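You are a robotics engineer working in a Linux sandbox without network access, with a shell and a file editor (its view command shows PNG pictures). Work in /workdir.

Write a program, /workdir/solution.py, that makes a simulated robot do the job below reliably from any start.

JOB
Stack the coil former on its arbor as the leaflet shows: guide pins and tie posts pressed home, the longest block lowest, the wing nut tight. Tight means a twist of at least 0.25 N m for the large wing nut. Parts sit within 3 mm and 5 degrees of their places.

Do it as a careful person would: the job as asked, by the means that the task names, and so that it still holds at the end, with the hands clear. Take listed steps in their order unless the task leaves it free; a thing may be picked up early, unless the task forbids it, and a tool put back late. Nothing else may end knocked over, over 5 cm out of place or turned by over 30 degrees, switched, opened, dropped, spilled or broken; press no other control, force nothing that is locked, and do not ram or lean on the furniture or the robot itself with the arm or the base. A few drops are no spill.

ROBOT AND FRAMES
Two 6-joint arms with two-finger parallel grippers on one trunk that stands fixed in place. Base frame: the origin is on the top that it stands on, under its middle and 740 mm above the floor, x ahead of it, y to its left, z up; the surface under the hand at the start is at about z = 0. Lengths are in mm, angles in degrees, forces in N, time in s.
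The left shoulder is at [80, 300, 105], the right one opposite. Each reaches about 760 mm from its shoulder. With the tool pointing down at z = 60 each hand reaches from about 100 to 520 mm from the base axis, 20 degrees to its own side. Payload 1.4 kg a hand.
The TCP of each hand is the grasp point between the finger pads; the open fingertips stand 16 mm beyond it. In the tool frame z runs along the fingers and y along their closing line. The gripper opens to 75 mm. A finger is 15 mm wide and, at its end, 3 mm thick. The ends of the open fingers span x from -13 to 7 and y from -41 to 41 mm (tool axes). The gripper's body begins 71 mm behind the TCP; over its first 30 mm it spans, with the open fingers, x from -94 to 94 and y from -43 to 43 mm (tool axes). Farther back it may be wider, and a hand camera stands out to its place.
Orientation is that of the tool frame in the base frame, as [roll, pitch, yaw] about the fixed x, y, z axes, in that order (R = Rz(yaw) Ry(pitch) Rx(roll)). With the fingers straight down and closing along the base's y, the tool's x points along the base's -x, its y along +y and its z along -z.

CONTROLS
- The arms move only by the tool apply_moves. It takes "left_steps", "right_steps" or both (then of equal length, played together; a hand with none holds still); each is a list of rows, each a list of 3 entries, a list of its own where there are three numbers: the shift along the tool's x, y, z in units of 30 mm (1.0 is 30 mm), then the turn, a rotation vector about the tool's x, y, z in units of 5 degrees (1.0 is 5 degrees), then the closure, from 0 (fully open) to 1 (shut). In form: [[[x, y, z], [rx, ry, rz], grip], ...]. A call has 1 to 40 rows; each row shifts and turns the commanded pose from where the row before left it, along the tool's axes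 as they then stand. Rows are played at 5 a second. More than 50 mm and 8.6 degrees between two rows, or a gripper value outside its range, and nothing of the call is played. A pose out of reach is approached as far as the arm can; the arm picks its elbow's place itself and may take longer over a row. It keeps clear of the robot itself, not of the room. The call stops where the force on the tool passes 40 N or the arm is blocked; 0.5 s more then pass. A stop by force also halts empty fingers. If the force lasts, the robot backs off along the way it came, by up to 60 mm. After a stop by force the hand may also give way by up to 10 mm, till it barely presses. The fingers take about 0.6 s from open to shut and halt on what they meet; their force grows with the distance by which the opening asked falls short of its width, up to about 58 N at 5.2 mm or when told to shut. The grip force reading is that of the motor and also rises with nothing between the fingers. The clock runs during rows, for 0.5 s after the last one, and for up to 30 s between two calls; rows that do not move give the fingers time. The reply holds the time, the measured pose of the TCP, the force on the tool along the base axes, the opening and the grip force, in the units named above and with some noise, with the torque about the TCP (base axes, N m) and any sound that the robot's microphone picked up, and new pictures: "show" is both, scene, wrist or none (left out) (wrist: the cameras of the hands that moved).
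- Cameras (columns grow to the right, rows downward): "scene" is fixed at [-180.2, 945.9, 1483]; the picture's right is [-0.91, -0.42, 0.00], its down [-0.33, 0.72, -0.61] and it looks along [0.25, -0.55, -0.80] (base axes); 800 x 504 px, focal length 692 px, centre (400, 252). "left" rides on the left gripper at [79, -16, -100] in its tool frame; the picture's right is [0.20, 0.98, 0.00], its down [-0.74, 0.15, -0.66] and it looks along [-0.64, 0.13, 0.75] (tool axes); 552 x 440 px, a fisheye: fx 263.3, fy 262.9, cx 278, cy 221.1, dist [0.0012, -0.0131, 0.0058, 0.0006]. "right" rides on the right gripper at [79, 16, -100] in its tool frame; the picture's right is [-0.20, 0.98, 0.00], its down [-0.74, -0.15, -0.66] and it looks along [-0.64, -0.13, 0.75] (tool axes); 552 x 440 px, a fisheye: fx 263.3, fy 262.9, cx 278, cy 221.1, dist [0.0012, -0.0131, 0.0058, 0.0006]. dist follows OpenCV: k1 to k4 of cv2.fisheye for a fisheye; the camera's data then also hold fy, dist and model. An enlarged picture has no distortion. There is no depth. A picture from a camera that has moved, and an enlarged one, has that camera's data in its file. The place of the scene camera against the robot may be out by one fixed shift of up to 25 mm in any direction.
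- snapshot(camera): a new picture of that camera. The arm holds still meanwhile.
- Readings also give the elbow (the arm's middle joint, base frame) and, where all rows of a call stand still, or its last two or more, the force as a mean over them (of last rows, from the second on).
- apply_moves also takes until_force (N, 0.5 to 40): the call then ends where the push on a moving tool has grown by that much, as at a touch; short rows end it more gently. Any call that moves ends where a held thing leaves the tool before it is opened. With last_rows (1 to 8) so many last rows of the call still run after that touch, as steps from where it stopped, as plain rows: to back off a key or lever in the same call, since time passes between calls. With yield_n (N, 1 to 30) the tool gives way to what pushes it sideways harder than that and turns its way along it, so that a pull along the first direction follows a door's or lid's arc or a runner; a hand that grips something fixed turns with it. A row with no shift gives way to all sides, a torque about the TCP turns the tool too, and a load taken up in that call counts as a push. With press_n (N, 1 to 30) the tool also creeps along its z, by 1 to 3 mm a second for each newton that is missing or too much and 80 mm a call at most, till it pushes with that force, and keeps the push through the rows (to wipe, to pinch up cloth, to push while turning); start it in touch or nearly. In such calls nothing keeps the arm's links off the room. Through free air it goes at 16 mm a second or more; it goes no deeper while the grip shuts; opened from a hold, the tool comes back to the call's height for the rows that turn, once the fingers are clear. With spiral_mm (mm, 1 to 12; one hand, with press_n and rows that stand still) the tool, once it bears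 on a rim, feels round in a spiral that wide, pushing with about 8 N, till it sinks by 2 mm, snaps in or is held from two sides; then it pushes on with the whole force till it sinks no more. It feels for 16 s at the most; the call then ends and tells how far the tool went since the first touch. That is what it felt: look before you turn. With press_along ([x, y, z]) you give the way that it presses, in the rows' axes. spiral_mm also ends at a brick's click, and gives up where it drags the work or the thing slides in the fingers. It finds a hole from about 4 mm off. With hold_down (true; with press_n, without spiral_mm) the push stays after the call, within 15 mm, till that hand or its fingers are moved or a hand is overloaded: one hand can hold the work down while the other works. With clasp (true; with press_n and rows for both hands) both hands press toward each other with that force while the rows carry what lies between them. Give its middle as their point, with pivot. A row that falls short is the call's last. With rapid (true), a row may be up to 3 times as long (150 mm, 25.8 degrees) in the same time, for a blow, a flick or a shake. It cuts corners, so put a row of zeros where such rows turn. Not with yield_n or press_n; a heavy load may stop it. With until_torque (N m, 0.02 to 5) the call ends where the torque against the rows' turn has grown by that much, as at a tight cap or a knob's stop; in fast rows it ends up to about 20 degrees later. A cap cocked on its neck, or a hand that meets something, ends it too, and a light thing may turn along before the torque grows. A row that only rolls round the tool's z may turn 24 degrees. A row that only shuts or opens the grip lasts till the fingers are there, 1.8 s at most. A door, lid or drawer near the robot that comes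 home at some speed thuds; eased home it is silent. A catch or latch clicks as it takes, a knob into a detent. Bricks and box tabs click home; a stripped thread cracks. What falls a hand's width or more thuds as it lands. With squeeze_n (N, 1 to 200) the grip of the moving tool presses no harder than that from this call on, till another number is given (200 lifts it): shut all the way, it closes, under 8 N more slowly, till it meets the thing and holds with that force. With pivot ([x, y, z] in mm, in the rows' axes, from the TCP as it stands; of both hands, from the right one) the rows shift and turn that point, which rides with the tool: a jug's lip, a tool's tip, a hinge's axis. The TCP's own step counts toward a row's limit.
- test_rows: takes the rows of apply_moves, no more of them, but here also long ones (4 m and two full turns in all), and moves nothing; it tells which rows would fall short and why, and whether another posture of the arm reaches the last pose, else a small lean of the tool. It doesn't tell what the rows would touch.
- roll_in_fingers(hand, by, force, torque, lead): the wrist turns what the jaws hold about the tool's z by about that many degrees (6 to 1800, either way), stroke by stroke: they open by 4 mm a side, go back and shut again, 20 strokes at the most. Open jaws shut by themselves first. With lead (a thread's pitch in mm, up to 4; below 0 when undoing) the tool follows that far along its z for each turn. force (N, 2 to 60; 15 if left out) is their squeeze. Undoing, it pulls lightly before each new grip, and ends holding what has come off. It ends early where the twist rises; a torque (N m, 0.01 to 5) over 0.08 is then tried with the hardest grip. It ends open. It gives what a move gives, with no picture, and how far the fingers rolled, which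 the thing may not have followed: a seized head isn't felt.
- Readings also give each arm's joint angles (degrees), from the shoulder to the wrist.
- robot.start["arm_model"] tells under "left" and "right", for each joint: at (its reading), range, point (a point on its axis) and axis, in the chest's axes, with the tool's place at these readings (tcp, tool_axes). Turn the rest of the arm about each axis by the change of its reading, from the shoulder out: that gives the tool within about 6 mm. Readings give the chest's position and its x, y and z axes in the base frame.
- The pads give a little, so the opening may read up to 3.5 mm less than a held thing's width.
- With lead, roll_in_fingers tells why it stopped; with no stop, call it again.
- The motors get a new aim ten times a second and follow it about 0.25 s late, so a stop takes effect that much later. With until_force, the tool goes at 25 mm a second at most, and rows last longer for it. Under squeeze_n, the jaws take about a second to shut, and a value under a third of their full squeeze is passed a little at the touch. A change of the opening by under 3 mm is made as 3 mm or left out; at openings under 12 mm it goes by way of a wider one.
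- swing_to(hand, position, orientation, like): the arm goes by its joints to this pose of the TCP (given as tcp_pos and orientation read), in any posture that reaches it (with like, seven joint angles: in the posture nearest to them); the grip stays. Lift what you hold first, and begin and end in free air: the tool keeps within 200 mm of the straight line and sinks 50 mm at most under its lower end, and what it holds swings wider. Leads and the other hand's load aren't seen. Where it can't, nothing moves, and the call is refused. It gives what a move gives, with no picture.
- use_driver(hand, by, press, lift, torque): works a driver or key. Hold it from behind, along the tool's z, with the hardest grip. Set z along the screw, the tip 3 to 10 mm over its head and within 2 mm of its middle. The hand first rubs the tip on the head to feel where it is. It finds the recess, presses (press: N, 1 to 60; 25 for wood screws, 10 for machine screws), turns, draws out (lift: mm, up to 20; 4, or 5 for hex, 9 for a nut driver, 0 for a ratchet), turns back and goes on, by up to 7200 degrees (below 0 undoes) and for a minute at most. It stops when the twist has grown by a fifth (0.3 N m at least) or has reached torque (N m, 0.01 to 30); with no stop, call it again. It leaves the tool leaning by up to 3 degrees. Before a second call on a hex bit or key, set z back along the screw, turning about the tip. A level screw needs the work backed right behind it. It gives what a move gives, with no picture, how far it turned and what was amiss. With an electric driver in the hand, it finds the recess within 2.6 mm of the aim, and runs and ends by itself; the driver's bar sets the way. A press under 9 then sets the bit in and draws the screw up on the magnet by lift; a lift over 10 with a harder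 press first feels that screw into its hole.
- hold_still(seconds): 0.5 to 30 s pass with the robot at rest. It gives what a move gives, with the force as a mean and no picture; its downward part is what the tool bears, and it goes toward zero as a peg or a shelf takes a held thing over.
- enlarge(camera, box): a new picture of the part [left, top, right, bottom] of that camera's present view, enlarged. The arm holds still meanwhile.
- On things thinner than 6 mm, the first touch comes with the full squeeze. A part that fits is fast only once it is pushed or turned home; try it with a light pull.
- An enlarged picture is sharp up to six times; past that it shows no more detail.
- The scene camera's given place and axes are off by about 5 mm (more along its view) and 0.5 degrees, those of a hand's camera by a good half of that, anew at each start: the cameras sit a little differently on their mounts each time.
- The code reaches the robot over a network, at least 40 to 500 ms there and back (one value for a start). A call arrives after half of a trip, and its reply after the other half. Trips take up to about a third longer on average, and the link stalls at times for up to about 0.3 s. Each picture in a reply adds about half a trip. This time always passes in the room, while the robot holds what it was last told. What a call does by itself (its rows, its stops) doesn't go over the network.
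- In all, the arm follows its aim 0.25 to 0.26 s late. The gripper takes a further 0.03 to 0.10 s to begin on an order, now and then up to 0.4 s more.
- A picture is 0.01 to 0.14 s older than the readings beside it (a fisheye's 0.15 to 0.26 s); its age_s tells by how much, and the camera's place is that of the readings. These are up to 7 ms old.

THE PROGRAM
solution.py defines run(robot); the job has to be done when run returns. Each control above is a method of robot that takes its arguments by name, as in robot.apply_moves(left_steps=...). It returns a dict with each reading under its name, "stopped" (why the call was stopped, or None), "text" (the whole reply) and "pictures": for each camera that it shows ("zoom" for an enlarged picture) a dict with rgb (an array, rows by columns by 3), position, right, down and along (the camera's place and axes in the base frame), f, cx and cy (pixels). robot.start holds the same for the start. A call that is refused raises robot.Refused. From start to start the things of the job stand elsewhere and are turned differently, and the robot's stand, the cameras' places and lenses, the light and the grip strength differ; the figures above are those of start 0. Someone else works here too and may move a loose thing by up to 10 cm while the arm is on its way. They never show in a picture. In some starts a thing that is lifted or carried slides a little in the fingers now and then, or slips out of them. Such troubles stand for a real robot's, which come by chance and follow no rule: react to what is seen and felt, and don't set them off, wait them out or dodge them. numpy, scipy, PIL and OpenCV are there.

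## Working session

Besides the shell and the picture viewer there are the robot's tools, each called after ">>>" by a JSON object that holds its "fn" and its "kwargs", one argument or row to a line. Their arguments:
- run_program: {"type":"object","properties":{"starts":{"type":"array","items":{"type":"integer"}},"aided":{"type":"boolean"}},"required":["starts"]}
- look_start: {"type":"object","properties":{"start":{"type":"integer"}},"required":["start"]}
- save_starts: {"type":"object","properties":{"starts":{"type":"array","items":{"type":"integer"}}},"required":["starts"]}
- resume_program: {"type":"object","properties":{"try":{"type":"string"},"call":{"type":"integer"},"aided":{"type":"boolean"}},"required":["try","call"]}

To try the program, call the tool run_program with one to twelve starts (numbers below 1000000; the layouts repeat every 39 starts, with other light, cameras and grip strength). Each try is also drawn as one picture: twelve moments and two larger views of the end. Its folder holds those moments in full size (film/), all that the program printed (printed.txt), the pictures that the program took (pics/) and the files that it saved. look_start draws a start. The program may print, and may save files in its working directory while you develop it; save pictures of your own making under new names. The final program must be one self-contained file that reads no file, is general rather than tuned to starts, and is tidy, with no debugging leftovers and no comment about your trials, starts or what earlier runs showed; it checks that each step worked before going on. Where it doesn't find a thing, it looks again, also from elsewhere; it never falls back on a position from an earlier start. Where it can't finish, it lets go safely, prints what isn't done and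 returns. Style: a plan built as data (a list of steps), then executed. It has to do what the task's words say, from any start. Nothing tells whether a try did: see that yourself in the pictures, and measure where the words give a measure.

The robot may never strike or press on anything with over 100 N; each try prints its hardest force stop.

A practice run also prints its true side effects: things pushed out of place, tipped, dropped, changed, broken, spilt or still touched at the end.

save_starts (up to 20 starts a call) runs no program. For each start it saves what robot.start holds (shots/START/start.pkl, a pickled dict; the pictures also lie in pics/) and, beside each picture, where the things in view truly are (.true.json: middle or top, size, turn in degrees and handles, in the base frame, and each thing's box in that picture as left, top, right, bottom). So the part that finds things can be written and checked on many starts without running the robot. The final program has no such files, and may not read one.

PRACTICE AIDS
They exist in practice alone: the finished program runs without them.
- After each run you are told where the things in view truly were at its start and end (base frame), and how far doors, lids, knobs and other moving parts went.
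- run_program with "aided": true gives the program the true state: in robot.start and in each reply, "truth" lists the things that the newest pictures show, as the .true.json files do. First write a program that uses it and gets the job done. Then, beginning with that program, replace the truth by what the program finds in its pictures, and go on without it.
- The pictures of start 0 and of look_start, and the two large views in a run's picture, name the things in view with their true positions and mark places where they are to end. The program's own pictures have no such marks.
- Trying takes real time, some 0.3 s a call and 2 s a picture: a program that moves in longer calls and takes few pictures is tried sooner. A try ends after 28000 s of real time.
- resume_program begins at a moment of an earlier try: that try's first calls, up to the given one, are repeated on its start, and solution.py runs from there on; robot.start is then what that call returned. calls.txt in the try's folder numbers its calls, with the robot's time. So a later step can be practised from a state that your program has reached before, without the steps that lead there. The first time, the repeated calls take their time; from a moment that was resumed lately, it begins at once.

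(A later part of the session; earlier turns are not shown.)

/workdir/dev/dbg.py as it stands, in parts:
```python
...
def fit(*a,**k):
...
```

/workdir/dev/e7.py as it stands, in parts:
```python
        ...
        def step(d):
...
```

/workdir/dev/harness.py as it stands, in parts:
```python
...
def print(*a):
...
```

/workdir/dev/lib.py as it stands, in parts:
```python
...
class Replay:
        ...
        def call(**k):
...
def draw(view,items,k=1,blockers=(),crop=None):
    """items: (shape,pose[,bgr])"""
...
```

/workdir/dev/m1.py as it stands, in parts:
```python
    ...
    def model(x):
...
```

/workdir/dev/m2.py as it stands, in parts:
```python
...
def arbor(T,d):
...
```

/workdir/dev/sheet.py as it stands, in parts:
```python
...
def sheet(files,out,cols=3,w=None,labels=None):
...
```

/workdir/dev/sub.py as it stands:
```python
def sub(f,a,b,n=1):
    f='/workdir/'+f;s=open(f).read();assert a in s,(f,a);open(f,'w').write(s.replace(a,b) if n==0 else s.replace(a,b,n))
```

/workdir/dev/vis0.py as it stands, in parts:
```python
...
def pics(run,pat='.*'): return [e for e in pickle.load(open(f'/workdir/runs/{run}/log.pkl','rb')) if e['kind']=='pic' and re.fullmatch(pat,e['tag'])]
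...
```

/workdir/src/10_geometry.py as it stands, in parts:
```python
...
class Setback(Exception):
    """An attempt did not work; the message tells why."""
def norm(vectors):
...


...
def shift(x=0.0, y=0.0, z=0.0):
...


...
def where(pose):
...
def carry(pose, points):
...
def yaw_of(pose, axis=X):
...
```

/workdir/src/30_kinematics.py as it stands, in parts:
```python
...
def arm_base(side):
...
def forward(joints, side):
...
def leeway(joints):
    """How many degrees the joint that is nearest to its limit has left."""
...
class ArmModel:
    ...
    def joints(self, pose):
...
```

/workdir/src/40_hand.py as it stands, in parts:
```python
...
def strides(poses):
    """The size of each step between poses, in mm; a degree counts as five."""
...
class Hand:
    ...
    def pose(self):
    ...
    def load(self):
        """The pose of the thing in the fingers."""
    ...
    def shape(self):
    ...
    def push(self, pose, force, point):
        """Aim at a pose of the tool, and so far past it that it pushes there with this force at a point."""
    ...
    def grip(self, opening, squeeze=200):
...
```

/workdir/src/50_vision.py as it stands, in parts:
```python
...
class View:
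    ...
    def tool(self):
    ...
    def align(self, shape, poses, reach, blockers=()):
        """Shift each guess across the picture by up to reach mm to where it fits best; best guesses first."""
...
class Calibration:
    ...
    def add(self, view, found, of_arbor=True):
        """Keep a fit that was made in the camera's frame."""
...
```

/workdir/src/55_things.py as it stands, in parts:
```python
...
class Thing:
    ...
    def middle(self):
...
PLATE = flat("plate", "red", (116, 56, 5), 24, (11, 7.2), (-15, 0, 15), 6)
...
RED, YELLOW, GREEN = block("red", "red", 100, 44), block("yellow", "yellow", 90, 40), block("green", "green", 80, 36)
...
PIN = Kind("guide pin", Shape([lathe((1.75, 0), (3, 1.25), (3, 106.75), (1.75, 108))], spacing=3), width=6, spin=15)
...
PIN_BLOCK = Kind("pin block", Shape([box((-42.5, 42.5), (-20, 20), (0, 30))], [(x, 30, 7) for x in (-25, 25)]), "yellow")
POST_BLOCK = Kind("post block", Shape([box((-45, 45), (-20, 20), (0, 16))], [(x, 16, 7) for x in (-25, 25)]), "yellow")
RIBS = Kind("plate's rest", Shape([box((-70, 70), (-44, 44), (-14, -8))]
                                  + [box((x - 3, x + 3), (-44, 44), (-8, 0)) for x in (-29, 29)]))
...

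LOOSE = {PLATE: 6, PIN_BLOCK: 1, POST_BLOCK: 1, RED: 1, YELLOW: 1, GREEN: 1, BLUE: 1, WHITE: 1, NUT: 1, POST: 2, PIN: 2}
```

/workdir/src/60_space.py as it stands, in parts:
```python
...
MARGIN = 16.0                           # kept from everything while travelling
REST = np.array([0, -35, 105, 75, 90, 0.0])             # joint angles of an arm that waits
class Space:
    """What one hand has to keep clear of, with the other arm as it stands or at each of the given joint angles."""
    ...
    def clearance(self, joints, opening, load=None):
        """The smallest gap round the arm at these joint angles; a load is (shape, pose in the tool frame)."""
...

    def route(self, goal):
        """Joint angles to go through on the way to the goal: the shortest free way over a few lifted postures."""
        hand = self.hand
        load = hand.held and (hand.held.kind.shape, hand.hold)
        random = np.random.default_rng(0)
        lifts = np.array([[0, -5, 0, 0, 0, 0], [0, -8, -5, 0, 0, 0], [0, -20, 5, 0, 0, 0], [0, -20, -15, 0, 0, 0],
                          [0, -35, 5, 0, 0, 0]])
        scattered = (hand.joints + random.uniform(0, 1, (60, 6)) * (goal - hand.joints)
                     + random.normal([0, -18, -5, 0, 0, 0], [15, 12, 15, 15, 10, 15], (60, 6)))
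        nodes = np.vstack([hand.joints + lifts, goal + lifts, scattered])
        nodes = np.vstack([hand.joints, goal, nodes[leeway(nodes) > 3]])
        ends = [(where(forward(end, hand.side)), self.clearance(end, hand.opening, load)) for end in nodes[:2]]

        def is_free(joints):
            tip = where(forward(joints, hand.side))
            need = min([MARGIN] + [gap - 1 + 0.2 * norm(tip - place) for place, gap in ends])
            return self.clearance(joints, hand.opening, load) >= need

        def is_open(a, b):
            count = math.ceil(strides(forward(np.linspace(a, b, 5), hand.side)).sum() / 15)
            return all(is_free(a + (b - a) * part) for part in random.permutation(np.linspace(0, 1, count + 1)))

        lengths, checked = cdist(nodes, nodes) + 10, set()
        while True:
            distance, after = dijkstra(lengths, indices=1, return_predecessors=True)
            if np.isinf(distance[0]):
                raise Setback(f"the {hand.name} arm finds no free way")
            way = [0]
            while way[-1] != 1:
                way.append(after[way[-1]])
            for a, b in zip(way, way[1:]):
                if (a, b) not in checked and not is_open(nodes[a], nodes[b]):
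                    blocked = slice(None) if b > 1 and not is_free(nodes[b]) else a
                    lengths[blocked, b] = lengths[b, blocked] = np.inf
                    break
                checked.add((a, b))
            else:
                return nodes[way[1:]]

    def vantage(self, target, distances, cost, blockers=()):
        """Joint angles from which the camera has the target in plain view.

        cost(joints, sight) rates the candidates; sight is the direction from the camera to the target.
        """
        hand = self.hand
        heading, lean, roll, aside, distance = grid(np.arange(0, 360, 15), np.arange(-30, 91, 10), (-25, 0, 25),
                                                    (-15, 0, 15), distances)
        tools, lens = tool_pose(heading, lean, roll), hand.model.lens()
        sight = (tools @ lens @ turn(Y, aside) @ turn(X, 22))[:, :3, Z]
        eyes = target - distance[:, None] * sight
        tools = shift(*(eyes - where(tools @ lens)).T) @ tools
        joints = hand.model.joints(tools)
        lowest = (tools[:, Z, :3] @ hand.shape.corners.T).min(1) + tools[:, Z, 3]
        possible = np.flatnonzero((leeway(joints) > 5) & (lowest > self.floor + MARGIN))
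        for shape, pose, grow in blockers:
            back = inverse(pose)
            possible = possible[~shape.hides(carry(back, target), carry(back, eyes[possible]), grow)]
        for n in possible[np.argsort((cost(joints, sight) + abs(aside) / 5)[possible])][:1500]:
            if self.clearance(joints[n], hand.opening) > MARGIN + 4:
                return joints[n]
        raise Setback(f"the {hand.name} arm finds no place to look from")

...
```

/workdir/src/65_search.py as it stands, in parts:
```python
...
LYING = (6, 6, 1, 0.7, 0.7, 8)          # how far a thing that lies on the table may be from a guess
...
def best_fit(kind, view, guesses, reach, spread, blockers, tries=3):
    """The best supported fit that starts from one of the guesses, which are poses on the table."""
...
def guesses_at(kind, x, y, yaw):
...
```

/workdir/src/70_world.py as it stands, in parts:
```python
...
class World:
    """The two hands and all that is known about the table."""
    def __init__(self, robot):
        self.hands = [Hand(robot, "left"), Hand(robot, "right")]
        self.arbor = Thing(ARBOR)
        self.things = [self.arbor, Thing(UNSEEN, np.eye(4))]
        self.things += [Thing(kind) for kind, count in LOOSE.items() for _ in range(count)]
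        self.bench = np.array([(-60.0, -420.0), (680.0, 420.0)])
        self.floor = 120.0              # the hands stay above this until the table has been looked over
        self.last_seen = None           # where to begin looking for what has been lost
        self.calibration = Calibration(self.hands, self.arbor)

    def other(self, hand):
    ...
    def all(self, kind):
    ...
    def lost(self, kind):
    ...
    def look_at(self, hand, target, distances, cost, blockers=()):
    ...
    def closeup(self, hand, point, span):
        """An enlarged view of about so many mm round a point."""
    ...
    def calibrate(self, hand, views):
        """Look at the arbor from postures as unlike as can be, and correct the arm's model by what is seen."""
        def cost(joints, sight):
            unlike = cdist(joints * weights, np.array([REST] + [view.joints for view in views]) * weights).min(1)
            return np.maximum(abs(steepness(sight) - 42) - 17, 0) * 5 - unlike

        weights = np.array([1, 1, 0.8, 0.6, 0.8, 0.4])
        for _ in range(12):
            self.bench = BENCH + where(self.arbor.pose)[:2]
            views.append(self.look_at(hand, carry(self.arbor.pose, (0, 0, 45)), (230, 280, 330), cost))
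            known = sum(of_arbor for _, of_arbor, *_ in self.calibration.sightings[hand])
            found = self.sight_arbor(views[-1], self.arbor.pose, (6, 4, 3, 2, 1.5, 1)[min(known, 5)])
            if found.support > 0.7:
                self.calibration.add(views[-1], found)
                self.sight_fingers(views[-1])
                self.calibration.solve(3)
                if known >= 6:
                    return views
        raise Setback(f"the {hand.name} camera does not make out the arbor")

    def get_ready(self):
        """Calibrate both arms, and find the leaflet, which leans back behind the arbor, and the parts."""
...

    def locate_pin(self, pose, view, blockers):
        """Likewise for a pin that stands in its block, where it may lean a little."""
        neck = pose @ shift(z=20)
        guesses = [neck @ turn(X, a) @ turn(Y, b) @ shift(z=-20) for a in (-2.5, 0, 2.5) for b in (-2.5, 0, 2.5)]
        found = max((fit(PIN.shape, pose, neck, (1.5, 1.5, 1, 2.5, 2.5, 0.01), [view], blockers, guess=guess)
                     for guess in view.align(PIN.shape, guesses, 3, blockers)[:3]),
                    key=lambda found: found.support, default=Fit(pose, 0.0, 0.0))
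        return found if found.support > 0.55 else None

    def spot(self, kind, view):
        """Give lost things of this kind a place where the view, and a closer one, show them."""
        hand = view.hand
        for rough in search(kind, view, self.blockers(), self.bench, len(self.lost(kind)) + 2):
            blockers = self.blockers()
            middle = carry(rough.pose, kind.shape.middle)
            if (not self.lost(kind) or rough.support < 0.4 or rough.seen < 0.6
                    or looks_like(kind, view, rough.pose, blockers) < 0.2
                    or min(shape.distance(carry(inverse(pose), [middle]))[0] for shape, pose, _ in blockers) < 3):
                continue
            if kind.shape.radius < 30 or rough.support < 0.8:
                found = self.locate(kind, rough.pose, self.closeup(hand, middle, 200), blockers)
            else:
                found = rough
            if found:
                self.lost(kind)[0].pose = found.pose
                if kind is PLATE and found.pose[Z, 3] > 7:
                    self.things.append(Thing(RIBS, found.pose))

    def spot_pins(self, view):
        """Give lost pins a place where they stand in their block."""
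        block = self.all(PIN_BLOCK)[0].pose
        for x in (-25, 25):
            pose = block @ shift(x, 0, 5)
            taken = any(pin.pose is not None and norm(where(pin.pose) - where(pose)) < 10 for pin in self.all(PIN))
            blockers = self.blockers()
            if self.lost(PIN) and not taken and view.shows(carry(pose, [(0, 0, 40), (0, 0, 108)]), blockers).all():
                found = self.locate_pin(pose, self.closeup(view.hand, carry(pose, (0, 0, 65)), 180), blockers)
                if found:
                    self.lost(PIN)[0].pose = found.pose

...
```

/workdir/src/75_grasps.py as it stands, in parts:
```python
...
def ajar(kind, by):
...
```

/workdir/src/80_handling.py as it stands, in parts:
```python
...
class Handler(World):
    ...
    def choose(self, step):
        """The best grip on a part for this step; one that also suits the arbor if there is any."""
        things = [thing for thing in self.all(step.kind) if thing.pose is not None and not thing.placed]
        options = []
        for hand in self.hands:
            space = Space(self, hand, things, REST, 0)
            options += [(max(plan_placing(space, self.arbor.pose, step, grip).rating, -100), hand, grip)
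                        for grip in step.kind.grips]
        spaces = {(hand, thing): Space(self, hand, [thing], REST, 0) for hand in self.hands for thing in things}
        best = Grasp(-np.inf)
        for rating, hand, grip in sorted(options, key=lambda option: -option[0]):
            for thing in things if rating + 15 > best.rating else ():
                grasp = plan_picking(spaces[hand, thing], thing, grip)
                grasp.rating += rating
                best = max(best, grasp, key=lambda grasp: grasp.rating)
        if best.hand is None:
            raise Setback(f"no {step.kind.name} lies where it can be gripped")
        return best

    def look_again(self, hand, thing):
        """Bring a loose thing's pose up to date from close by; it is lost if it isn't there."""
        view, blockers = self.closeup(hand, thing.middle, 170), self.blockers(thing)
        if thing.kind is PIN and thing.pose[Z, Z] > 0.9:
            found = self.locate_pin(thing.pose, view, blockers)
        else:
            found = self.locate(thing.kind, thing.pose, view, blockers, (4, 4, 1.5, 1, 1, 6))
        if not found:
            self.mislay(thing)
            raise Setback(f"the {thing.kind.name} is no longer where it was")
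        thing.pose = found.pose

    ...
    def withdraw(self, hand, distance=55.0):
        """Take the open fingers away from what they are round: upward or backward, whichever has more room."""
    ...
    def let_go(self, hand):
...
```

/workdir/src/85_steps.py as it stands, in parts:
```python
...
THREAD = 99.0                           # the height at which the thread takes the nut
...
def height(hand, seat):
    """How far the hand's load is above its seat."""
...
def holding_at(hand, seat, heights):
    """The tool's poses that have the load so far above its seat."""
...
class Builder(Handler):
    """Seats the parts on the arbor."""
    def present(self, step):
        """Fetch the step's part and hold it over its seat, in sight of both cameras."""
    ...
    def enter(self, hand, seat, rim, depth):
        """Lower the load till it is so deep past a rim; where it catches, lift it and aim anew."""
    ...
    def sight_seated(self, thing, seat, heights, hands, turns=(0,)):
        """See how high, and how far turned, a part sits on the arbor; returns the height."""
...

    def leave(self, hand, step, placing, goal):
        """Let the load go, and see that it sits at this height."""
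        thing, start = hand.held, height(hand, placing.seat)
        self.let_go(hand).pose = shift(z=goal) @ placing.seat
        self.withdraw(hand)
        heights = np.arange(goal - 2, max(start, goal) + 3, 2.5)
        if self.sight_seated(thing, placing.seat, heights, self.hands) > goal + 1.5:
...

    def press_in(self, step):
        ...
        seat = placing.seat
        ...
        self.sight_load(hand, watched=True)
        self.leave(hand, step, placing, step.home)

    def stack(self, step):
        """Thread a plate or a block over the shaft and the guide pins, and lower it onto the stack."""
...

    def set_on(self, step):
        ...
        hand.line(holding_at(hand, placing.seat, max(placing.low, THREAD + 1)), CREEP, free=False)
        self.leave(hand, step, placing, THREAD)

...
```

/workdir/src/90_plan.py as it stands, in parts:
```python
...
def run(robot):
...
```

>>> {"fn": "run_program", "kwargs": {
  "starts": [136,137,138,139]
}}

```text
start 136: the program ran to its end; ended at 50 s after 20 calls; force stops 0; side effects: none; picture: runs/020_start136/film.png
truly, at the start (base frame, mm): cheek plate middle [230.0, 381.0, 17.0], turned 0.0 degrees; red former block middle [385.0, -399.0, 6.0], turned 141.0 degrees; cheek plate middle [230.0, 293.0, 17.0], turned 0.0 degrees; yellow former block middle [279.0, -171.0, 6.0], turned -14.0 degrees; cheek plate middle [230.0, 206.0, 17.0], turned 0.0 degrees; green former block middle [473.0, -260.0, 6.0], turned 167.0 degrees; cheek plate middle [370.0, 382.0, 17.0], turned 0.0 degrees; blue former block middle [270.0, -334.0, 6.0], turned 86.0 degrees; cheek plate middle [370.0, 294.0, 17.0], turned 0.0 degrees; white former block middle [55.0, -82.0, 6.0], turned -172.0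 degrees; cheek plate middle [370.0, 206.0, 17.0], turned 0.0 degrees; guide pin middle [376.0, -172.0, 59.0], turned -108.0 degrees; guide pin middle [423.0, -188.0, 59.0], turned -108.0 degrees; brass tie post middle [375.0, -16.0, 7.0], turned -125.0 degrees; brass tie post middle [435.0, -44.0, 7.0], turned 39.0 degrees; large wing nut middle [95.0, 87.0, 11.0], turned -169.0 degrees
truly, at the end (base frame, mm): cheek plate middle [230.0, 381.0, 17.0], turned 0.0 degrees; red former block middle [385.0, -399.0, 6.0], turned 141.0 degrees; cheek plate middle [230.0, 293.0, 17.0], turned 0.0 degrees; yellow former block middle [279.0, -171.0, 6.0], turned -14.0 degrees; cheek plate middle [230.0, 206.0, 17.0], turned 0.0 degrees; green former block middle [473.0, -260.0, 6.0], turned 167.0 degrees; cheek plate middle [370.0, 382.0, 17.0], turned 0.0 degrees; blue former block middle [270.0, -334.0, 6.0], turned 86.0 degrees; cheek plate middle [370.0, 294.0, 17.0], turned 0.0 degrees; white former block middle [55.0, -82.0, 6.0], turned -172.0 degrees; cheek plate middle [370.0, 206.0, 17.0], turned 0.0 degrees; guide pin middle [376.0, -172.0, 59.0], turned -108.0 degrees; guide pin middle [423.0, -188.0, 59.0], turned -108.0 degrees; brass tie post middle [375.0, -16.0, 7.0], turned -125.0 degrees; brass tie post middle [435.0, -44.0, 7.0], turned 39.0 degrees; large wing nut middle [95.0, 87.0, 11.0], turned -169.0 degrees
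CRASH
^^^^^^
  File "solution.py", line 864, in route
    raise Setback(f"the {hand.name} arm finds no free way")
<run_path>.Setback: the right arm finds no free way
 | wall 54 cpu 7

start 137: the program ran to its end; ended at 252 s after 116 calls; force stops 0; side effects: cf pin0 is still touched; picture: runs/020_start137/film.png
truly, at the start (base frame, mm): cheek plate middle [334.0, 351.0, 17.0], turned 6.0 degrees; red former block middle [625.0, -377.0, 6.0], turned 138.0 degrees; cheek plate middle [343.0, 264.0, 17.0], turned 6.0 degrees; yellow former block middle [172.0, -19.0, 6.0], turned 20.0 degrees; cheek plate middle [351.0, 177.0, 17.0], turned 6.0 degrees; green former block middle [321.0, -259.0, 6.0], turned 2.0 degrees; cheek plate middle [473.0, 365.0, 17.0], turned 6.0 degrees; blue former block middle [452.0, -266.0, 6.0], turned -123.0 degrees; cheek plate middle [482.0, 278.0, 17.0], turned 6.0 degrees; white former block middle [187.0, -145.0, 6.0], turned -79.0 degrees; cheek plate middle [491.0, 191.0, 17.0], turned 6.0 degrees; guide pin middle [401.0, -161.0, 59.0], turned -103.0 degrees; guide pin middle [450.0, -172.0, 59.0], turned -103.0 degrees; brass tie post middle [257.0, 40.0, 7.0], turned 161.0 degrees; brass tie post middle [346.0, -176.0, 7.0], turned 129.0 degrees; large wing nut middle [498.0, -1.0, 11.0], turned -114.0 degrees
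truly, at the end (base frame, mm): cheek plate middle [334.0, 351.0, 17.0], turned 6.0 degrees; red former block middle [625.0, -377.0, 6.0], turned 138.0 degrees; cheek plate middle [343.0, 264.0, 17.0], turned 6.0 degrees; yellow former block middle [172.0, -19.0, 6.0], turned 20.0 degrees; cheek plate middle [351.0, 177.0, 17.0], turned 6.0 degrees; green former block middle [321.0, -259.0, 6.0], turned 2.0 degrees; cheek plate middle [473.0, 365.0, 17.0], turned 6.0 degrees; blue former block middle [452.0, -266.0, 6.0], turned -123.0 degrees; cheek plate middle [482.0, 278.0, 17.0], turned 6.0 degrees; white former block middle [187.0, -145.0, 6.0], turned -79.0 degrees; cheek plate middle [491.0, 191.0, 17.0], turned 6.0 degrees; guide pin middle [385.0, -55.0, 92.0], turned -45.0 degrees; guide pin middle [450.0, -172.0, 59.0], turned -103.0 degrees; brass tie post middle [257.0, 40.0, 7.0], turned 161.0 degrees; brass tie post middle [346.0, -176.0, 7.0], turned 129.0 degrees; large wing nut middle [498.0, -1.0, 11.0], turned -114.0 degrees
CRASH
 ~~~^^^^^^
  File "solution.py", line 1654, in carry_out
    raise Setback(f"the {step.kind.name} was given up")
<run_path>.Setback: the guide pin was given up
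 | wall 342 cpu 33

start 138: the program ran to its end; ended at 292 s after 161 calls; force stops 0; side effects: none; picture: runs/020_start138/film.png
truly, at the start (base frame, mm): cheek plate middle [301.0, 345.0, 17.0], turned 2.0 degrees; red former block middle [484.0, -461.0, 6.0], turned 154.0 degrees; cheek plate middle [304.0, 257.0, 17.0], turned 2.0 degrees; yellow former block middle [204.0, -399.0, 6.0], turned 32.0 degrees; cheek plate middle [306.0, 170.0, 17.0], turned 2.0 degrees; green former block middle [170.0, -210.0, 6.0], turned 176.0 degrees; cheek plate middle [441.0, 349.0, 17.0], turned 2.0 degrees; blue former block middle [483.0, -82.0, 6.0], turned -40.0 degrees; cheek plate middle [444.0, 262.0, 17.0], turned 2.0 degrees; white former block middle [305.0, -192.0, 6.0], turned 170.0 degrees; cheek plate middle [446.0, 174.0, 17.0], turned 2.0 degrees; guide pin middle [415.0, -232.0, 59.0], turned -94.0 degrees; guide pin middle [465.0, -236.0, 59.0], turned -94.0 degrees; brass tie post middle [350.0, -307.0, 7.0], turned -140.0 degrees; brass tie post middle [244.0, -12.0, 7.0], turned 167.0 degrees; large wing nut middle [158.0, -99.0, 11.0], turned -128.0 degrees
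truly, at the end (base frame, mm): cheek plate middle [301.0, 345.0, 17.0], turned 2.0 degrees; red former block middle [484.0, -461.0, 6.0], turned 154.0 degrees; cheek plate middle [304.0, 257.0, 17.0], turned 2.0 degrees; yellow former block middle [204.0, -399.0, 6.0], turned 32.0 degrees; cheek plate middle [306.0, 170.0, 17.0], turned 2.0 degrees; green former block middle [170.0, -210.0, 6.0], turned 176.0 degrees; cheek plate middle [441.0, 349.0, 17.0], turned 2.0 degrees; blue former block middle [483.0, -82.0, 6.0], turned -40.0 degrees; cheek plate middle [444.0, 262.0, 17.0], turned 2.0 degrees; white former block middle [305.0, -192.0, 6.0], turned 170.0 degrees; cheek plate middle [446.0, 174.0, 17.0], turned 2.0 degrees; guide pin middle [385.0, -55.0, 92.0], turned 2.0 degrees; guide pin middle [465.0, -235.0, 59.0], turned -94.0 degrees; brass tie post middle [350.0, -307.0, 7.0], turned -140.0 degrees; brass tie post middle [244.0, -12.0, 7.0], turned 167.0 degrees; large wing nut middle [158.0, -99.0, 11.0], turned -128.0 degrees
CRASH
 ~~~^^^^^^
  File "solution.py", line 1654, in carry_out
    raise Setback(f"the {step.kind.name} was given up")
<run_path>.Setback: the guide pin was given up
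 | wall 387 cpu 40

start 139: the program ran to its end; ended at 526 s after 249 calls; force stops 0; side effects: none; picture: runs/020_start139/film.png
truly, at the start (base frame, mm): cheek plate middle [233.0, 253.0, 17.0], turned 5.0 degrees; red former block middle [498.0, -439.0, 6.0], turned -129.0 degrees; cheek plate middle [240.0, 166.0, 17.0], turned 5.0 degrees; yellow former block middle [276.0, -362.0, 6.0], turned -160.0 degrees; cheek plate middle [248.0, 78.0, 17.0], turned 5.0 degrees; green former block middle [476.0, -143.0, 6.0], turned 43.0 degrees; cheek plate middle [373.0, 265.0, 17.0], turned 5.0 degrees; blue former block middle [254.0, -474.0, 6.0], turned -129.0 degrees; cheek plate middle [380.0, 177.0, 17.0], turned 5.0 degrees; white former block middle [168.0, -106.0, 6.0], turned 72.0 degrees; cheek plate middle [387.0, 90.0, 17.0], turned 5.0 degrees; guide pin middle [445.0, -239.0, 59.0], turned -112.0 degrees; guide pin middle [491.0, -258.0, 59.0], turned -112.0 degrees; brass tie post middle [527.0, -8.0, 7.0], turned 80.0 degrees; brass tie post middle [539.0, -66.0, 7.0], turned 42.0 degrees; large wing nut middle [473.0, -25.0, 11.0], turned -1.0 degrees
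truly, at the end (base frame, mm): cheek plate middle [233.0, 253.0, 17.0], turned 5.0 degrees; red former block middle [498.0, -439.0, 6.0], turned -129.0 degrees; cheek plate middle [240.0, 166.0, 17.0], turned 5.0 degrees; yellow former block middle [276.0, -362.0, 6.0], turned -160.0 degrees; cheek plate middle [248.0, 78.0, 17.0], turned 5.0 degrees; green former block middle [476.0, -143.0, 6.0], turned 43.0 degrees; cheek plate middle [373.0, 265.0, 17.0], turned 5.0 degrees; blue former block middle [254.0, -474.0, 6.0], turned -129.0 degrees; cheek plate middle [380.0, 177.0, 17.0], turned 5.0 degrees; white former block middle [168.0, -106.0, 6.0], turned 72.0 degrees; cheek plate middle [387.0, 90.0, 17.0], turned 5.0 degrees; guide pin middle [445.0, -239.0, 59.0], turned -112.0 degrees; guide pin middle [491.0, -258.0, 59.0], turned -112.0 degrees; brass tie post middle [527.0, -8.0, 7.0], turned 80.0 degrees; brass tie post middle [539.0, -66.0, 7.0], turned 42.0 degrees; large wing nut middle [473.0, -25.0, 11.0], turned -1.0 degrees
CRASH
) / 90, -np.inf))
                                                            ~~~~~~^~~~~~
TypeError: unsupported operand type(s) for -: 'float' and 'NoneType'
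 | wall 543 cpu 44
```

```bash
cd /workdir; for s in 137 138 139; do echo == $s; grep -v '^ ' runs/020_start$s/notes.txt | cut -c1-150 | head -42; done; grep -A12 Traceback runs/020_start136/notes.txt | grep File
```

```text
== 137
74 181s MARK 0
74 181s choose guide pin right 30 lean 60 [12.  7. 94.] at [ 400. -161.   55.]
77 190s   again 0.68 [ 0.2  1.   1.4  0.7 -1.6 -0. ]
82 200s   load 0.92 [ 0.3 -0.4 -2.1  0.  -1.6  0.3] w 5.1
82 200s placing 15 low -10.0
87 211s   load 0.77 [-0.3  0.8 -2.4 -0.1 -0.1 -0.4] w 5.1 at [ 2.9  2.8 25.8  0.5  0.1 -0.1] F -0.75
91 217s   load 0.69 [ 0.7 -0.4  0.   0.2  0.  -0.1] w 5.1 at [ 0.8  1.   2.2  0.3 -0.1  0. ] F 0.77
94 221s   load 0.76 [-0.8  0.5 -0.4 -0.2  0.  -0. ] w 5.1 at [-0.3  0.  -1.9  0.1  0.1  0. ] F 3.43
97 225s   load 0.76 [ 1.  -0.4  0.8  0.2 -0.  -0.1] w 5.1 at [-0.   0.2 -4.4  0.2  0.  -0.1] F 3.21
100 228s   load 0.76 [ 1.5  0.4  2.3 -0.1 -0.2 -0.1] w 5.1 at [ 0.2  0.1 -9.9  0.1 -0.1 -0.2] F 6.39
103 232s   load 0.7 [ 0.9 -0.6  1.7  0.1 -0.7  0.3] w 5.1 at [  0.3  -2.4 -17.3  -0.6  -0.3  -0.1] F 11.2
106 235s   load 0.69 [-0.6 -0.2  0.1  0.1 -0.4  0.1] w 5.1 at [  0.2  -2.8 -18.1  -1.   -0.2  -0.3] F 16.13
109 239s   load 0.59 [-1.7 -0.   0.8  0.1 -1.1 -0.1] w 5.1 at [  0.2  -5.2 -23.4  -1.6  -0.1  -0.2] F 19.4
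112 242s   load 0.6 [ 0.3 -0.3  0.8  0.  -0.4  0.3] w 5.1 at [  0.3  -7.3 -25.1  -2.   -0.1  -0.1] F 24.56
115 246s   load 0.55 [-0.  0.  0.  0. -0.  0.] w 5.1 at [  1.4  -6.8 -26.2  -2.   -0.3  -0.1] F 28.67
115 246s guide pin: the guide pin does not show well in the fingers
115 246s placing 15 low -10.0
116 251s guide pin: the right arm finds no free way
116 251s placing 15 low -10.0
116 251s guide pin: the right arm finds no free way
116 251s placing 15 low -10.0
116 251s guide pin: the right arm finds no free way
116 251s Traceback (most recent call last):
<run_path>.Setback: the guide pin was given up

== 138
68 147s MARK 0
68 147s choose guide pin right 30 lean 60 [-13.  -3.  94.] at [ 415. -237.   58.]
71 154s   again 0.63 [ 0.7  0.4  0.6 -0.3 -0.2  0. ]
77 164s   load 0.86 [ 0.8 -0.1 -1.2 -0.1 -0.2  0.3] w 5.0
77 164s placing 15 low -10.0
82 175s   load 0.77 [-2.1 -1.1 -2.3  0.2  0.5  0.6] w 5.0 at [-2.9  1.4 26.6  0.3  1.3 -0.5] F -1.43
86 179s   load 0.74 [ 0.4 -0.6  0.1  0.2  0.1  0.2] w 5.0 at [-0.5 -2.4  0.6 -0.8  0.3  0.2] F 0.13
89 181s   load 0.59 [-0.7  0.8  0.3 -0.3 -0.2 -0. ] w 5.0 at [ 1.7 -1.2  1.   0.1 -1.1 -0.3] F 4.74
92 183s   load 0.63 [ 1.5 -2.3 -0.9  0.3 -0.9  1.2] w 5.0 at [ 1.1 -2.7  0.3  1.1 -1.6 -1.1] F 3.76
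97 189s   load 0.79 [ 0.   1.5  0.6  0.1  1.3 -1.2] w 5.0 at [-1.9 -0.1  0.4 -0.9  1.3  0.7] F 1.08
100 191s   load 0.81 [ 0.   0.4  0.9 -0.  -0.  -0. ] w 5.0 at [ 0.1 -0.3 -2.9 -0.  -0.1 -0.2] F 2.24
103 194s   load 0.83 [ 0.5 -0.9 -1.   0.4 -0.2  0.2] w 5.0 at [-0.3 -0.3 -3.9  0.1 -0.1 -0.6] F 2.89
106 196s   load 0.78 [-3.3 -0.3 -0.4  0.2 -0.3 -0.1] w 5.0 at [-0.2 -0.1 -4.5  0.  -0.1 -0.3] F 6.57
109 198s   load 0.77 [-0.1 -0.3  0.4  0.2 -0.  -0. ] w 5.0 at [-0.1 -0.1 -9.7  0.3  0.2 -0.4] F 11.01
112 200s   load 0.8 [-0.5 -0.6 -1.4  0.2 -0.2  0.1] w 5.0 at [-0.1 -0.1 -9.6  0.3  0.3 -0.4] F 16.08
115 202s   load 0.78 [-0.8 -0.2 -0.1  0.2 -0.1 -0. ] w 5.0 at [-0.1 -0.1 -9.7  0.3  0.3 -0.5] F 20.42
118 204s   load 0.72 [-3.7  0.   0.1  0.2 -0.5 -0.1] w 5.0 at [ 0.9  2.  -9.4  0.8  0.  -0.6] F 24.62
121 206s   load 0.71 [-3.  -0.4 -1.9  0.2 -0.8  0.2] w 5.0 at [ 1.4  3.1 -9.5  1.3 -0.4 -0.6] F 27.52
126 212s   load 0.67 [ 3.9  1.6 -1.8 -0.9  2.3  0.1] w 5.0 at [-0.1 -0.1 -1.2 -0.5  0.3  0.8] F -0.62
130 217s   seated 0.81 [-0.1 -0.1 -9.8 -0.2  0.2 -1.6]
130 217s MARK 1
130 217s choose guide pin left 29 lean 70 [-13.   4.  93.] at [ 466. -238.   57.]
134 228s   again 0.35 False
134 228s guide pin: the guide pin is no longer where it was
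139 238s choose guide pin left 30 lean 70 [-12.   7.  93.] at [ 466. -239.   57.]
143 250s   again 0.35 False
143 250s guide pin: the guide pin is no longer where it was
148 258s choose guide pin left 30 lean 70 [-13.   4.  93.] at [ 465. -239.   57.]
152 271s   again 0.33 False
152 271s guide pin: the guide pin is no longer where it was
157 280s choose guide pin left 30 lean 70 [-13.   4.  93.] at [ 465. -239.   57.]
161 292s   again 0.32 False
161 292s guide pin: the guide pin is no longer where it was
161 292s Traceback (most recent call last):
<run_path>.Setback: the guide pin was given up

== 139
249 526s MARK 0
249 526s Traceback (most recent call last):
TypeError: unsupported operand type(s) for -: 'float' and 'NoneType'

  File "solution.py", line 1740, in run
  File "solution.py", line 1659, in run
  File "solution.py", line 1117, in get_ready
  File "solution.py", line 1097, in calibrate
```

```bash
cd /workdir; cat > dev/pics.py <<'EOF'
"""pics.py RUN cols width call... : contact sheet of the pictures taken at these calls"""
import sys;sys.path.insert(0,'/workdir/dev')
import pickle,glob,os
from sheet import sheet
def files(run):
    L=pickle.load(open(f'/workdir/runs/{run}/log.pkl','rb'))
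    fs=sorted(glob.glob(f'/workdir/runs/{run}/pics/*.png'),key=lambda f:int(os.path.basename(f).split('_')[0]))
    fs=[f for f in fs if not os.path.basename(f).startswith('000_')]
    ns=[n for n,(nm,a,r) in enumerate(L) if n and not isinstance(r,str) for p in r['pictures']]
    return dict(zip(ns[::-1],fs[::-1]))
if __name__=='__main__':
    out=[];lab=[];run=sys.argv[1]
    for a in sys.argv[4:]:
        if 'start' in a: run=a;continue
        F=files(run);n=max(k for k in F if k<=int(a));out.append(F[n]);lab.append(f'{run[-3:]}:{n}')
    sheet(out,'/workdir/tmp/s.png',int(sys.argv[2]),int(sys.argv[3]),lab)
EOF
python3 dev/pics.py 020_start137 4 320 93 94 102 103 114 115 020_start138 134 139; python3 - <<'EOF'
import pickle
D=pickle.load(open('/workdir/runs/020_start139/state_0.pkl','rb'))
print([k for k,p in D['things'] if p is None])
for k,p in D['things']:
    if p is not None and k!="plate's rest": print(k,p[:3,3].round(),end='; ')
EOF
```

```text
['guide pin']
arbor [384. -91.  48.]; plate [390.  85.  14.]; plate [250.  78.  15.]; plate [385. 173.  14.]; plate [245. 167.  15.]; plate [377. 260.  12.]; plate [237. 250.  14.]; pin block [ 277. -142.    1.]; post block [ 461. -261.    0.]; red block [ 485. -449.   -1.]; yellow block [ 265. -368.    1.]; green block [ 473. -150.   -1.]; blue block [ 246. -477.   -1.]; white block [ 165. -107.    1.]; wing nut [469. -19.  11.]; tie post [530.   4.   5.]; tie post [552. -63.   5.]; guide pin [ 276. -167.    7.]; leaflet [579. -96.   2.]; 
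```

View /workdir/tmp/s.png

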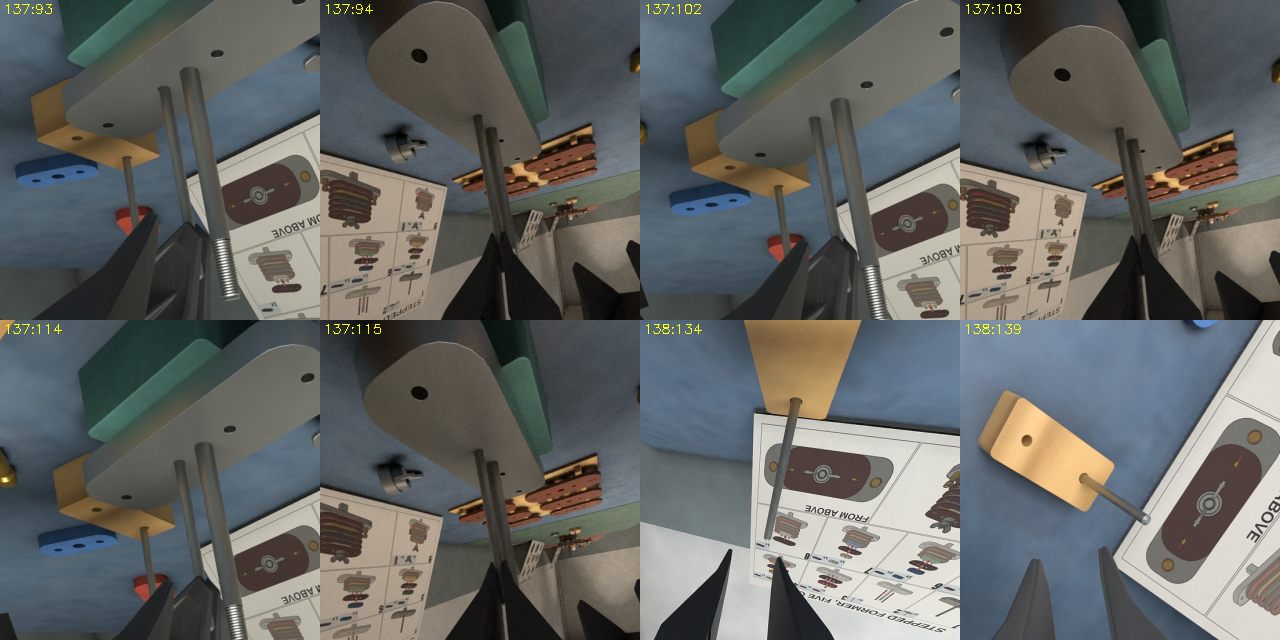

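```bash
cd /workdir
cat > tmp/a.py <<'EOF'
exec(open('/workdir/dev/lib.py').read())
R=Replay('020_start136');w=Builder(R)
_r=Space.route
def route(s,goal):
    try: return _r(s,goal)
    except Setback:
        h=s.hand;print(h.name,h.joints,goal,s.clearance(h.joints,75),s.clearance(goal,75),w.other(h).joints,where(w.arbor.pose),where(h.model.tool(goal)))
        for f in np.linspace(0,1,11): print(round(s.clearance(h.joints+(goal-h.joints)*f,75)),end=' ')
        raise
Space.route=route
try: w.get_ready()
except Setback as e: print(e)
EOF
OMP_NUM_THREADS=1 python3 tmp/a.py
cat > tmp/b.py <<'EOF'
exec(open('/workdir/dev/lib.py').read())
R=Replay('020_start139',90);w=Builder(R);IM=[]
_l=World.locate;_p=World.locate_pin;_s=search
def locate(s,k,p,v,*a):
    F=_l(s,k,p,v,*a)
    if k in(PIN_BLOCK,POST_BLOCK): print(R.n,'locate',k.name,F and (round(F.support,2),where(F.pose)));IM.append(draw(v,[(k.shape,F.pose if F else p)]))
    return F
def locate_pin(s,p,v,*a):
    F=_p(s,p,v,*a);print(R.n,'pin',F and (round(F.support,2),F.seen));IM.append(draw(v,[(PIN.shape,F.pose if F else p)]));return F
def search(k,v,*a):
    for F in _s(k,v,*a):
        if k in(PIN_BLOCK,POST_BLOCK) and F.support>.4: print(R.n,'rough',k.name,round(F.support,2),round(F.seen,2),where(F.pose))
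        yield F
World.locate=locate;World.locate_pin=locate_pin
try: w.get_ready()
except R.End as e: print(e)
sheet(IM[:6],'/workdir/tmp/s.png',3,400)
EOF
OMP_NUM_THREADS=1 python3 tmp/b.py
```

```text
right [ 77.1    3.37  91.31  77.27 127.13 112.24] [ 74.83 -30.07 120.8   62.86 106.04 -98.06] 11.33614448699845 22.367633689433234 [  0.91 -35.4  105.15  75.19  90.38   0.72] [282.63  16.43  48.  ] [206.12 -94.12 196.21]
11 -10 -17 11 30 35 23 14 39 35 22 the right arm finds no free way
35 rough pin block 0.62 1.0 [ 278.03 -141.86    0.39]
36 locate pin block (np.float64(0.55), array([ 276.55, -141.75,    1.31]))
36 rough post block 0.41 0.4 [313.83 209.05  -0.49]
41 pin None
42 pin None
44 rough post block 0.46 1.0 [ 264.74 -367.04   -0.57]
45 locate post block None
45 rough post block 0.64 1.0 [ 471.01 -257.85   -0.1 ]
46 locate post block None
46 rough post block 0.44 1.0 [ 480.7  -449.15   -0.43]
47 locate post block None
54 pin None
55 pin None
58 rough post block 0.56 1.0 [ 466.47 -262.44   -0.59]
59 locate post block None
68 rough post block 0.45 1.0 [ 466.03 -248.53    0.27]
69 locate post block None
69 rough post block 0.55 1.0 [ 482.12 -256.85    0.24]
70 locate post block None
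71 pin None
72 pin None
74 rough post block 0.5 0.7 [ 460.34 -255.34   -0.87]
75 locate post block None
78 rough post block 0.46 0.9 [ 503.15 -246.71    0.65]
86 rough post block 0.82 1.0 [ 460.67 -260.84    0.38]
end of log
```

View /workdir/tmp/s.png

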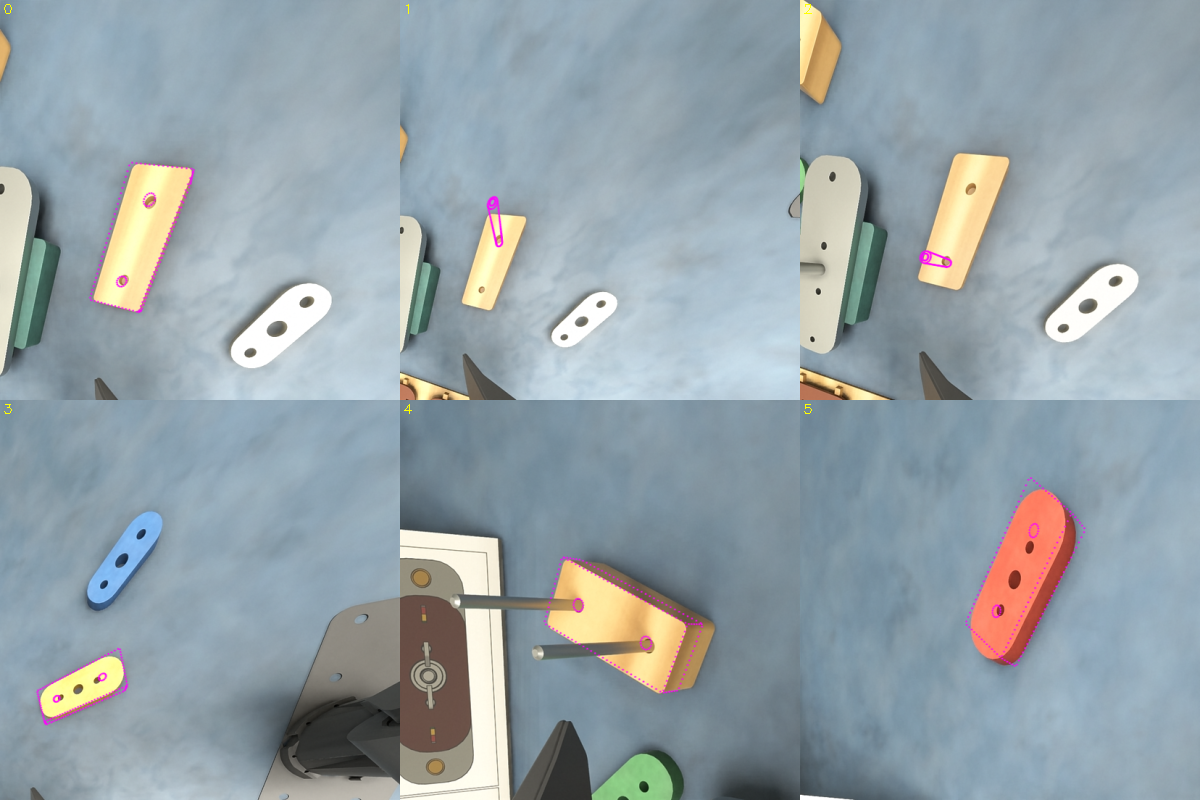

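```bash
cd /workdir; python3 - <<'EOF'
import sys;sys.path.insert(0,'dev')
from sub import sub
s=open('src/60_space.py').read()
a=s.index('    def route(');b=s.index('    def vantage(')
s=s[:a]+'''    def route(self, goal):
        """Joint angles to go through on the way to the goal: the shortest free way over lifted and random postures."""
        hand = self.hand
        random = np.random.default_rng(0)
        ends = np.array([hand.joints, goal])
        tools = hand.model.tool(ends)
        lifts = [ends + [0, shoulder, elbow, 0, 0, 0] for shoulder, elbow in ((-5, 0), (-8, -5), (-20, 5), (-20, -15), (-35, 5))]
        lifts += [hand.model.joints(lifted) for by in (30, 70) for lifted in (shift(z=by) @ tools, tools @ shift(z=-by))]
        for margin, count in ((MARGIN, 60), (0.7 * MARGIN, 150), (0.4 * MARGIN, 300)):
            scattered = (hand.joints + random.uniform(-0.2, 1.2, (count, 6)).clip(0, 1) * (goal - hand.joints)
                         + random.normal([0, -18, -5, 0, 0, 0], [15, 12, 15, 15, 10, 15], (count, 6)))
            nodes = np.vstack([*lifts, REST, scattered])
            way = self.shortest_way(np.vstack([ends, nodes[leeway(nodes) > 3]]), margin, random)
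            if way is not None:
                return way
        raise Setback(f"the {hand.name} arm finds no free way")

    def shortest_way(self, nodes, margin, random):
        """From the first of these postures to the second; near those two, the gap may be as small as it is there."""
        hand = self.hand
        load = hand.held and (hand.held.kind.shape, hand.hold)
        ends = [(where(forward(end, hand.side)), self.clearance(end, hand.opening, load)) for end in nodes[:2]]

        def is_free(joints):
            tip = where(forward(joints, hand.side))
            need = min([margin] + [gap - 1 + margin / 80 * norm(tip - place) for place, gap in ends])
            return self.clearance(joints, hand.opening, load) >= need

        def is_open(a, b):
            count = math.ceil(strides(forward(np.linspace(a, b, 5), hand.side)).sum() / margin)
            return all(is_free(a + (b - a) * part) for part in random.permutation(np.linspace(0, 1, count + 1)))

        lengths, checked = cdist(nodes, nodes) + 10, set()
        while True:
            distance, after = dijkstra(lengths, indices=1, return_predecessors=True)
            if np.isinf(distance[0]):
                return None
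            way = [0]
            while way[-1] != 1:
                way.append(after[way[-1]])
            for a, b in zip(way, way[1:]):
                if (a, b) not in checked and not is_open(nodes[a], nodes[b]):
                    blocked = slice(None) if b > 1 and not is_free(nodes[b]) else a
                    lengths[blocked, b] = lengths[b, blocked] = np.inf
                    break
                checked.add((a, b))
            else:
                return nodes[way[1:]]

'''+s[b:]
open('src/60_space.py','w').write(s)

sub('src/55_things.py','''
LOOSE = {''','''
LOOKALIKES = (PIN_BLOCK, POST_BLOCK, YELLOW)
LOOSE = {''')
sub('src/70_world.py','''    def locate_pin(self, pose, view, blockers):''','''    def locate_pin(self, pose, view, blockers, reach=3):''')
sub('src/70_world.py','''        found = max((fit(PIN.shape, pose, neck, (1.5, 1.5, 1, 2.5, 2.5, 0.01), [view], blockers, guess=guess)
                     for guess in view.align(PIN.shape, guesses, 3, blockers)[:3]),''','''        spread = (reach / 2, reach / 2, reach / 3, 2.5, 2.5, 0.01)
        found = max((fit(PIN.shape, pose, neck, spread, [view], blockers, guess=guess)
                     for guess in view.align(PIN.shape, guesses, reach, blockers)[:4]),''')
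s=open('src/70_world.py').read()
a=s.index('            if kind.shape.radius < 30 or rough.support < 0.8:');b=s.index('    def spot_pins(')
s=s[:a]+'''            found = rough
            if kind.shape.radius < 30 or rough.support < 0.8 or kind in LOOKALIKES:
                close = self.closeup(hand, middle, 200)
                found = self.locate(kind, rough.pose, close, blockers)
                if found and kind in LOOKALIKES:
                    rivals = [best_fit(rival, close, guesses_at(rival, *middle[:2], yaw_of(found.pose)), 14, LYING, blockers)
                              for rival in LOOKALIKES if rival is not kind]
                    if found.support < max([0.65] + [rival.support for rival in rivals]):
                        continue
            if found:
                self.lost(kind)[0].pose = found.pose
                if kind is PLATE and found.pose[Z, 3] > 7:
                    self.things.append(Thing(RIBS, found.pose))

'''+s[b:]
open('src/70_world.py','w').write(s)
sub('src/70_world.py','''            views.append(self.look_at(hand, carry(self.arbor.pose, (0, 0, 45)), (230, 280, 330), cost))
''','''            views.append(self.look_at(hand, carry(self.arbor.pose, (0, 0, 45)), (230, 280, 330), cost))
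''')
sub('src/70_world.py','''        self.last_seen = None           # where to begin looking for what has been lost''','''        self.last_seen = np.array([350.0, 0, 0])        # where to begin looking for what has been lost''')
sub('src/80_handling.py','''            found = self.locate_pin(thing.pose, view, blockers)''','''            found = self.locate_pin(thing.pose, view, blockers, 9)''')
sub('src/80_handling.py','''                grasp.rating += rating
''','''                grasp.rating += rating - norm(thing.middle - arm_base(hand.side)) / 40
''')
s=open('src/85_steps.py').read()
a=s.index('    def leave(');b=s.index('    def stack(')
s=s[:a]+'''    def is_home(self, thing, seat, home, start):
        """Whether a part that was let go at the height start now sits where it should."""
        heights = np.arange(home - 2, max(start, home) + 3, 2.5)
        thing.placed = self.sight_seated(thing, seat, heights, self.hands) < home + 1
        if thing.placed:
            thing.pose = shift(z=home) @ seat
        return thing.placed

    def leave(self, hand, step, seat):
        """Let the load go, and see that it has sunk to its place."""
        thing, start = hand.held, height(hand, seat)
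        self.let_go(hand).pose = shift(z=step.home) @ seat
        self.withdraw(hand)
        if not self.is_home(thing, seat, step.home, start):
            raise Setback(f"the {step.kind.name} sits too high")

    def press_in(self, step):
        """Set a pin or a post in its hole and press it home, harder each time that it is seen to stand proud."""
        hand, placing = self.present(step)
        seat, thing = placing.seat, hand.held
        self.enter(hand, seat, step.rim, 1.5)
        pressed = holding_at(hand, seat, step.home)
        for force in (20, 28, 35):
            hand.grip(0)
            for share in (0.35, 0.7, 1, 0):
                hand.push(pressed, (0, 0, -force * share), where(seat))
            hand.held = None
            hand.grip(ajar(step.kind, 12))
            if self.is_home(thing, seat, step.home, step.rim - 3):
                return self.withdraw(hand)
        self.withdraw(hand)
        raise Setback(f"the {step.kind.name} does not go home")

'''+s[b:]
s=s.replace("self.leave(hand, step, placing, step.home)","self.leave(hand, step, placing.seat)").replace("self.leave(hand, step, placing, THREAD)","self.leave(hand, step, placing.seat)")
open('src/85_steps.py','w').write(s)
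EOF
OMP_NUM_THREADS=1 python3 tmp/a.py 2>&1 | tail -2; dev/build.sh dev/dbg.py
```

```text
  File "<string>", line 27, in call
Replay.End: end of log
1772 solution.py
```

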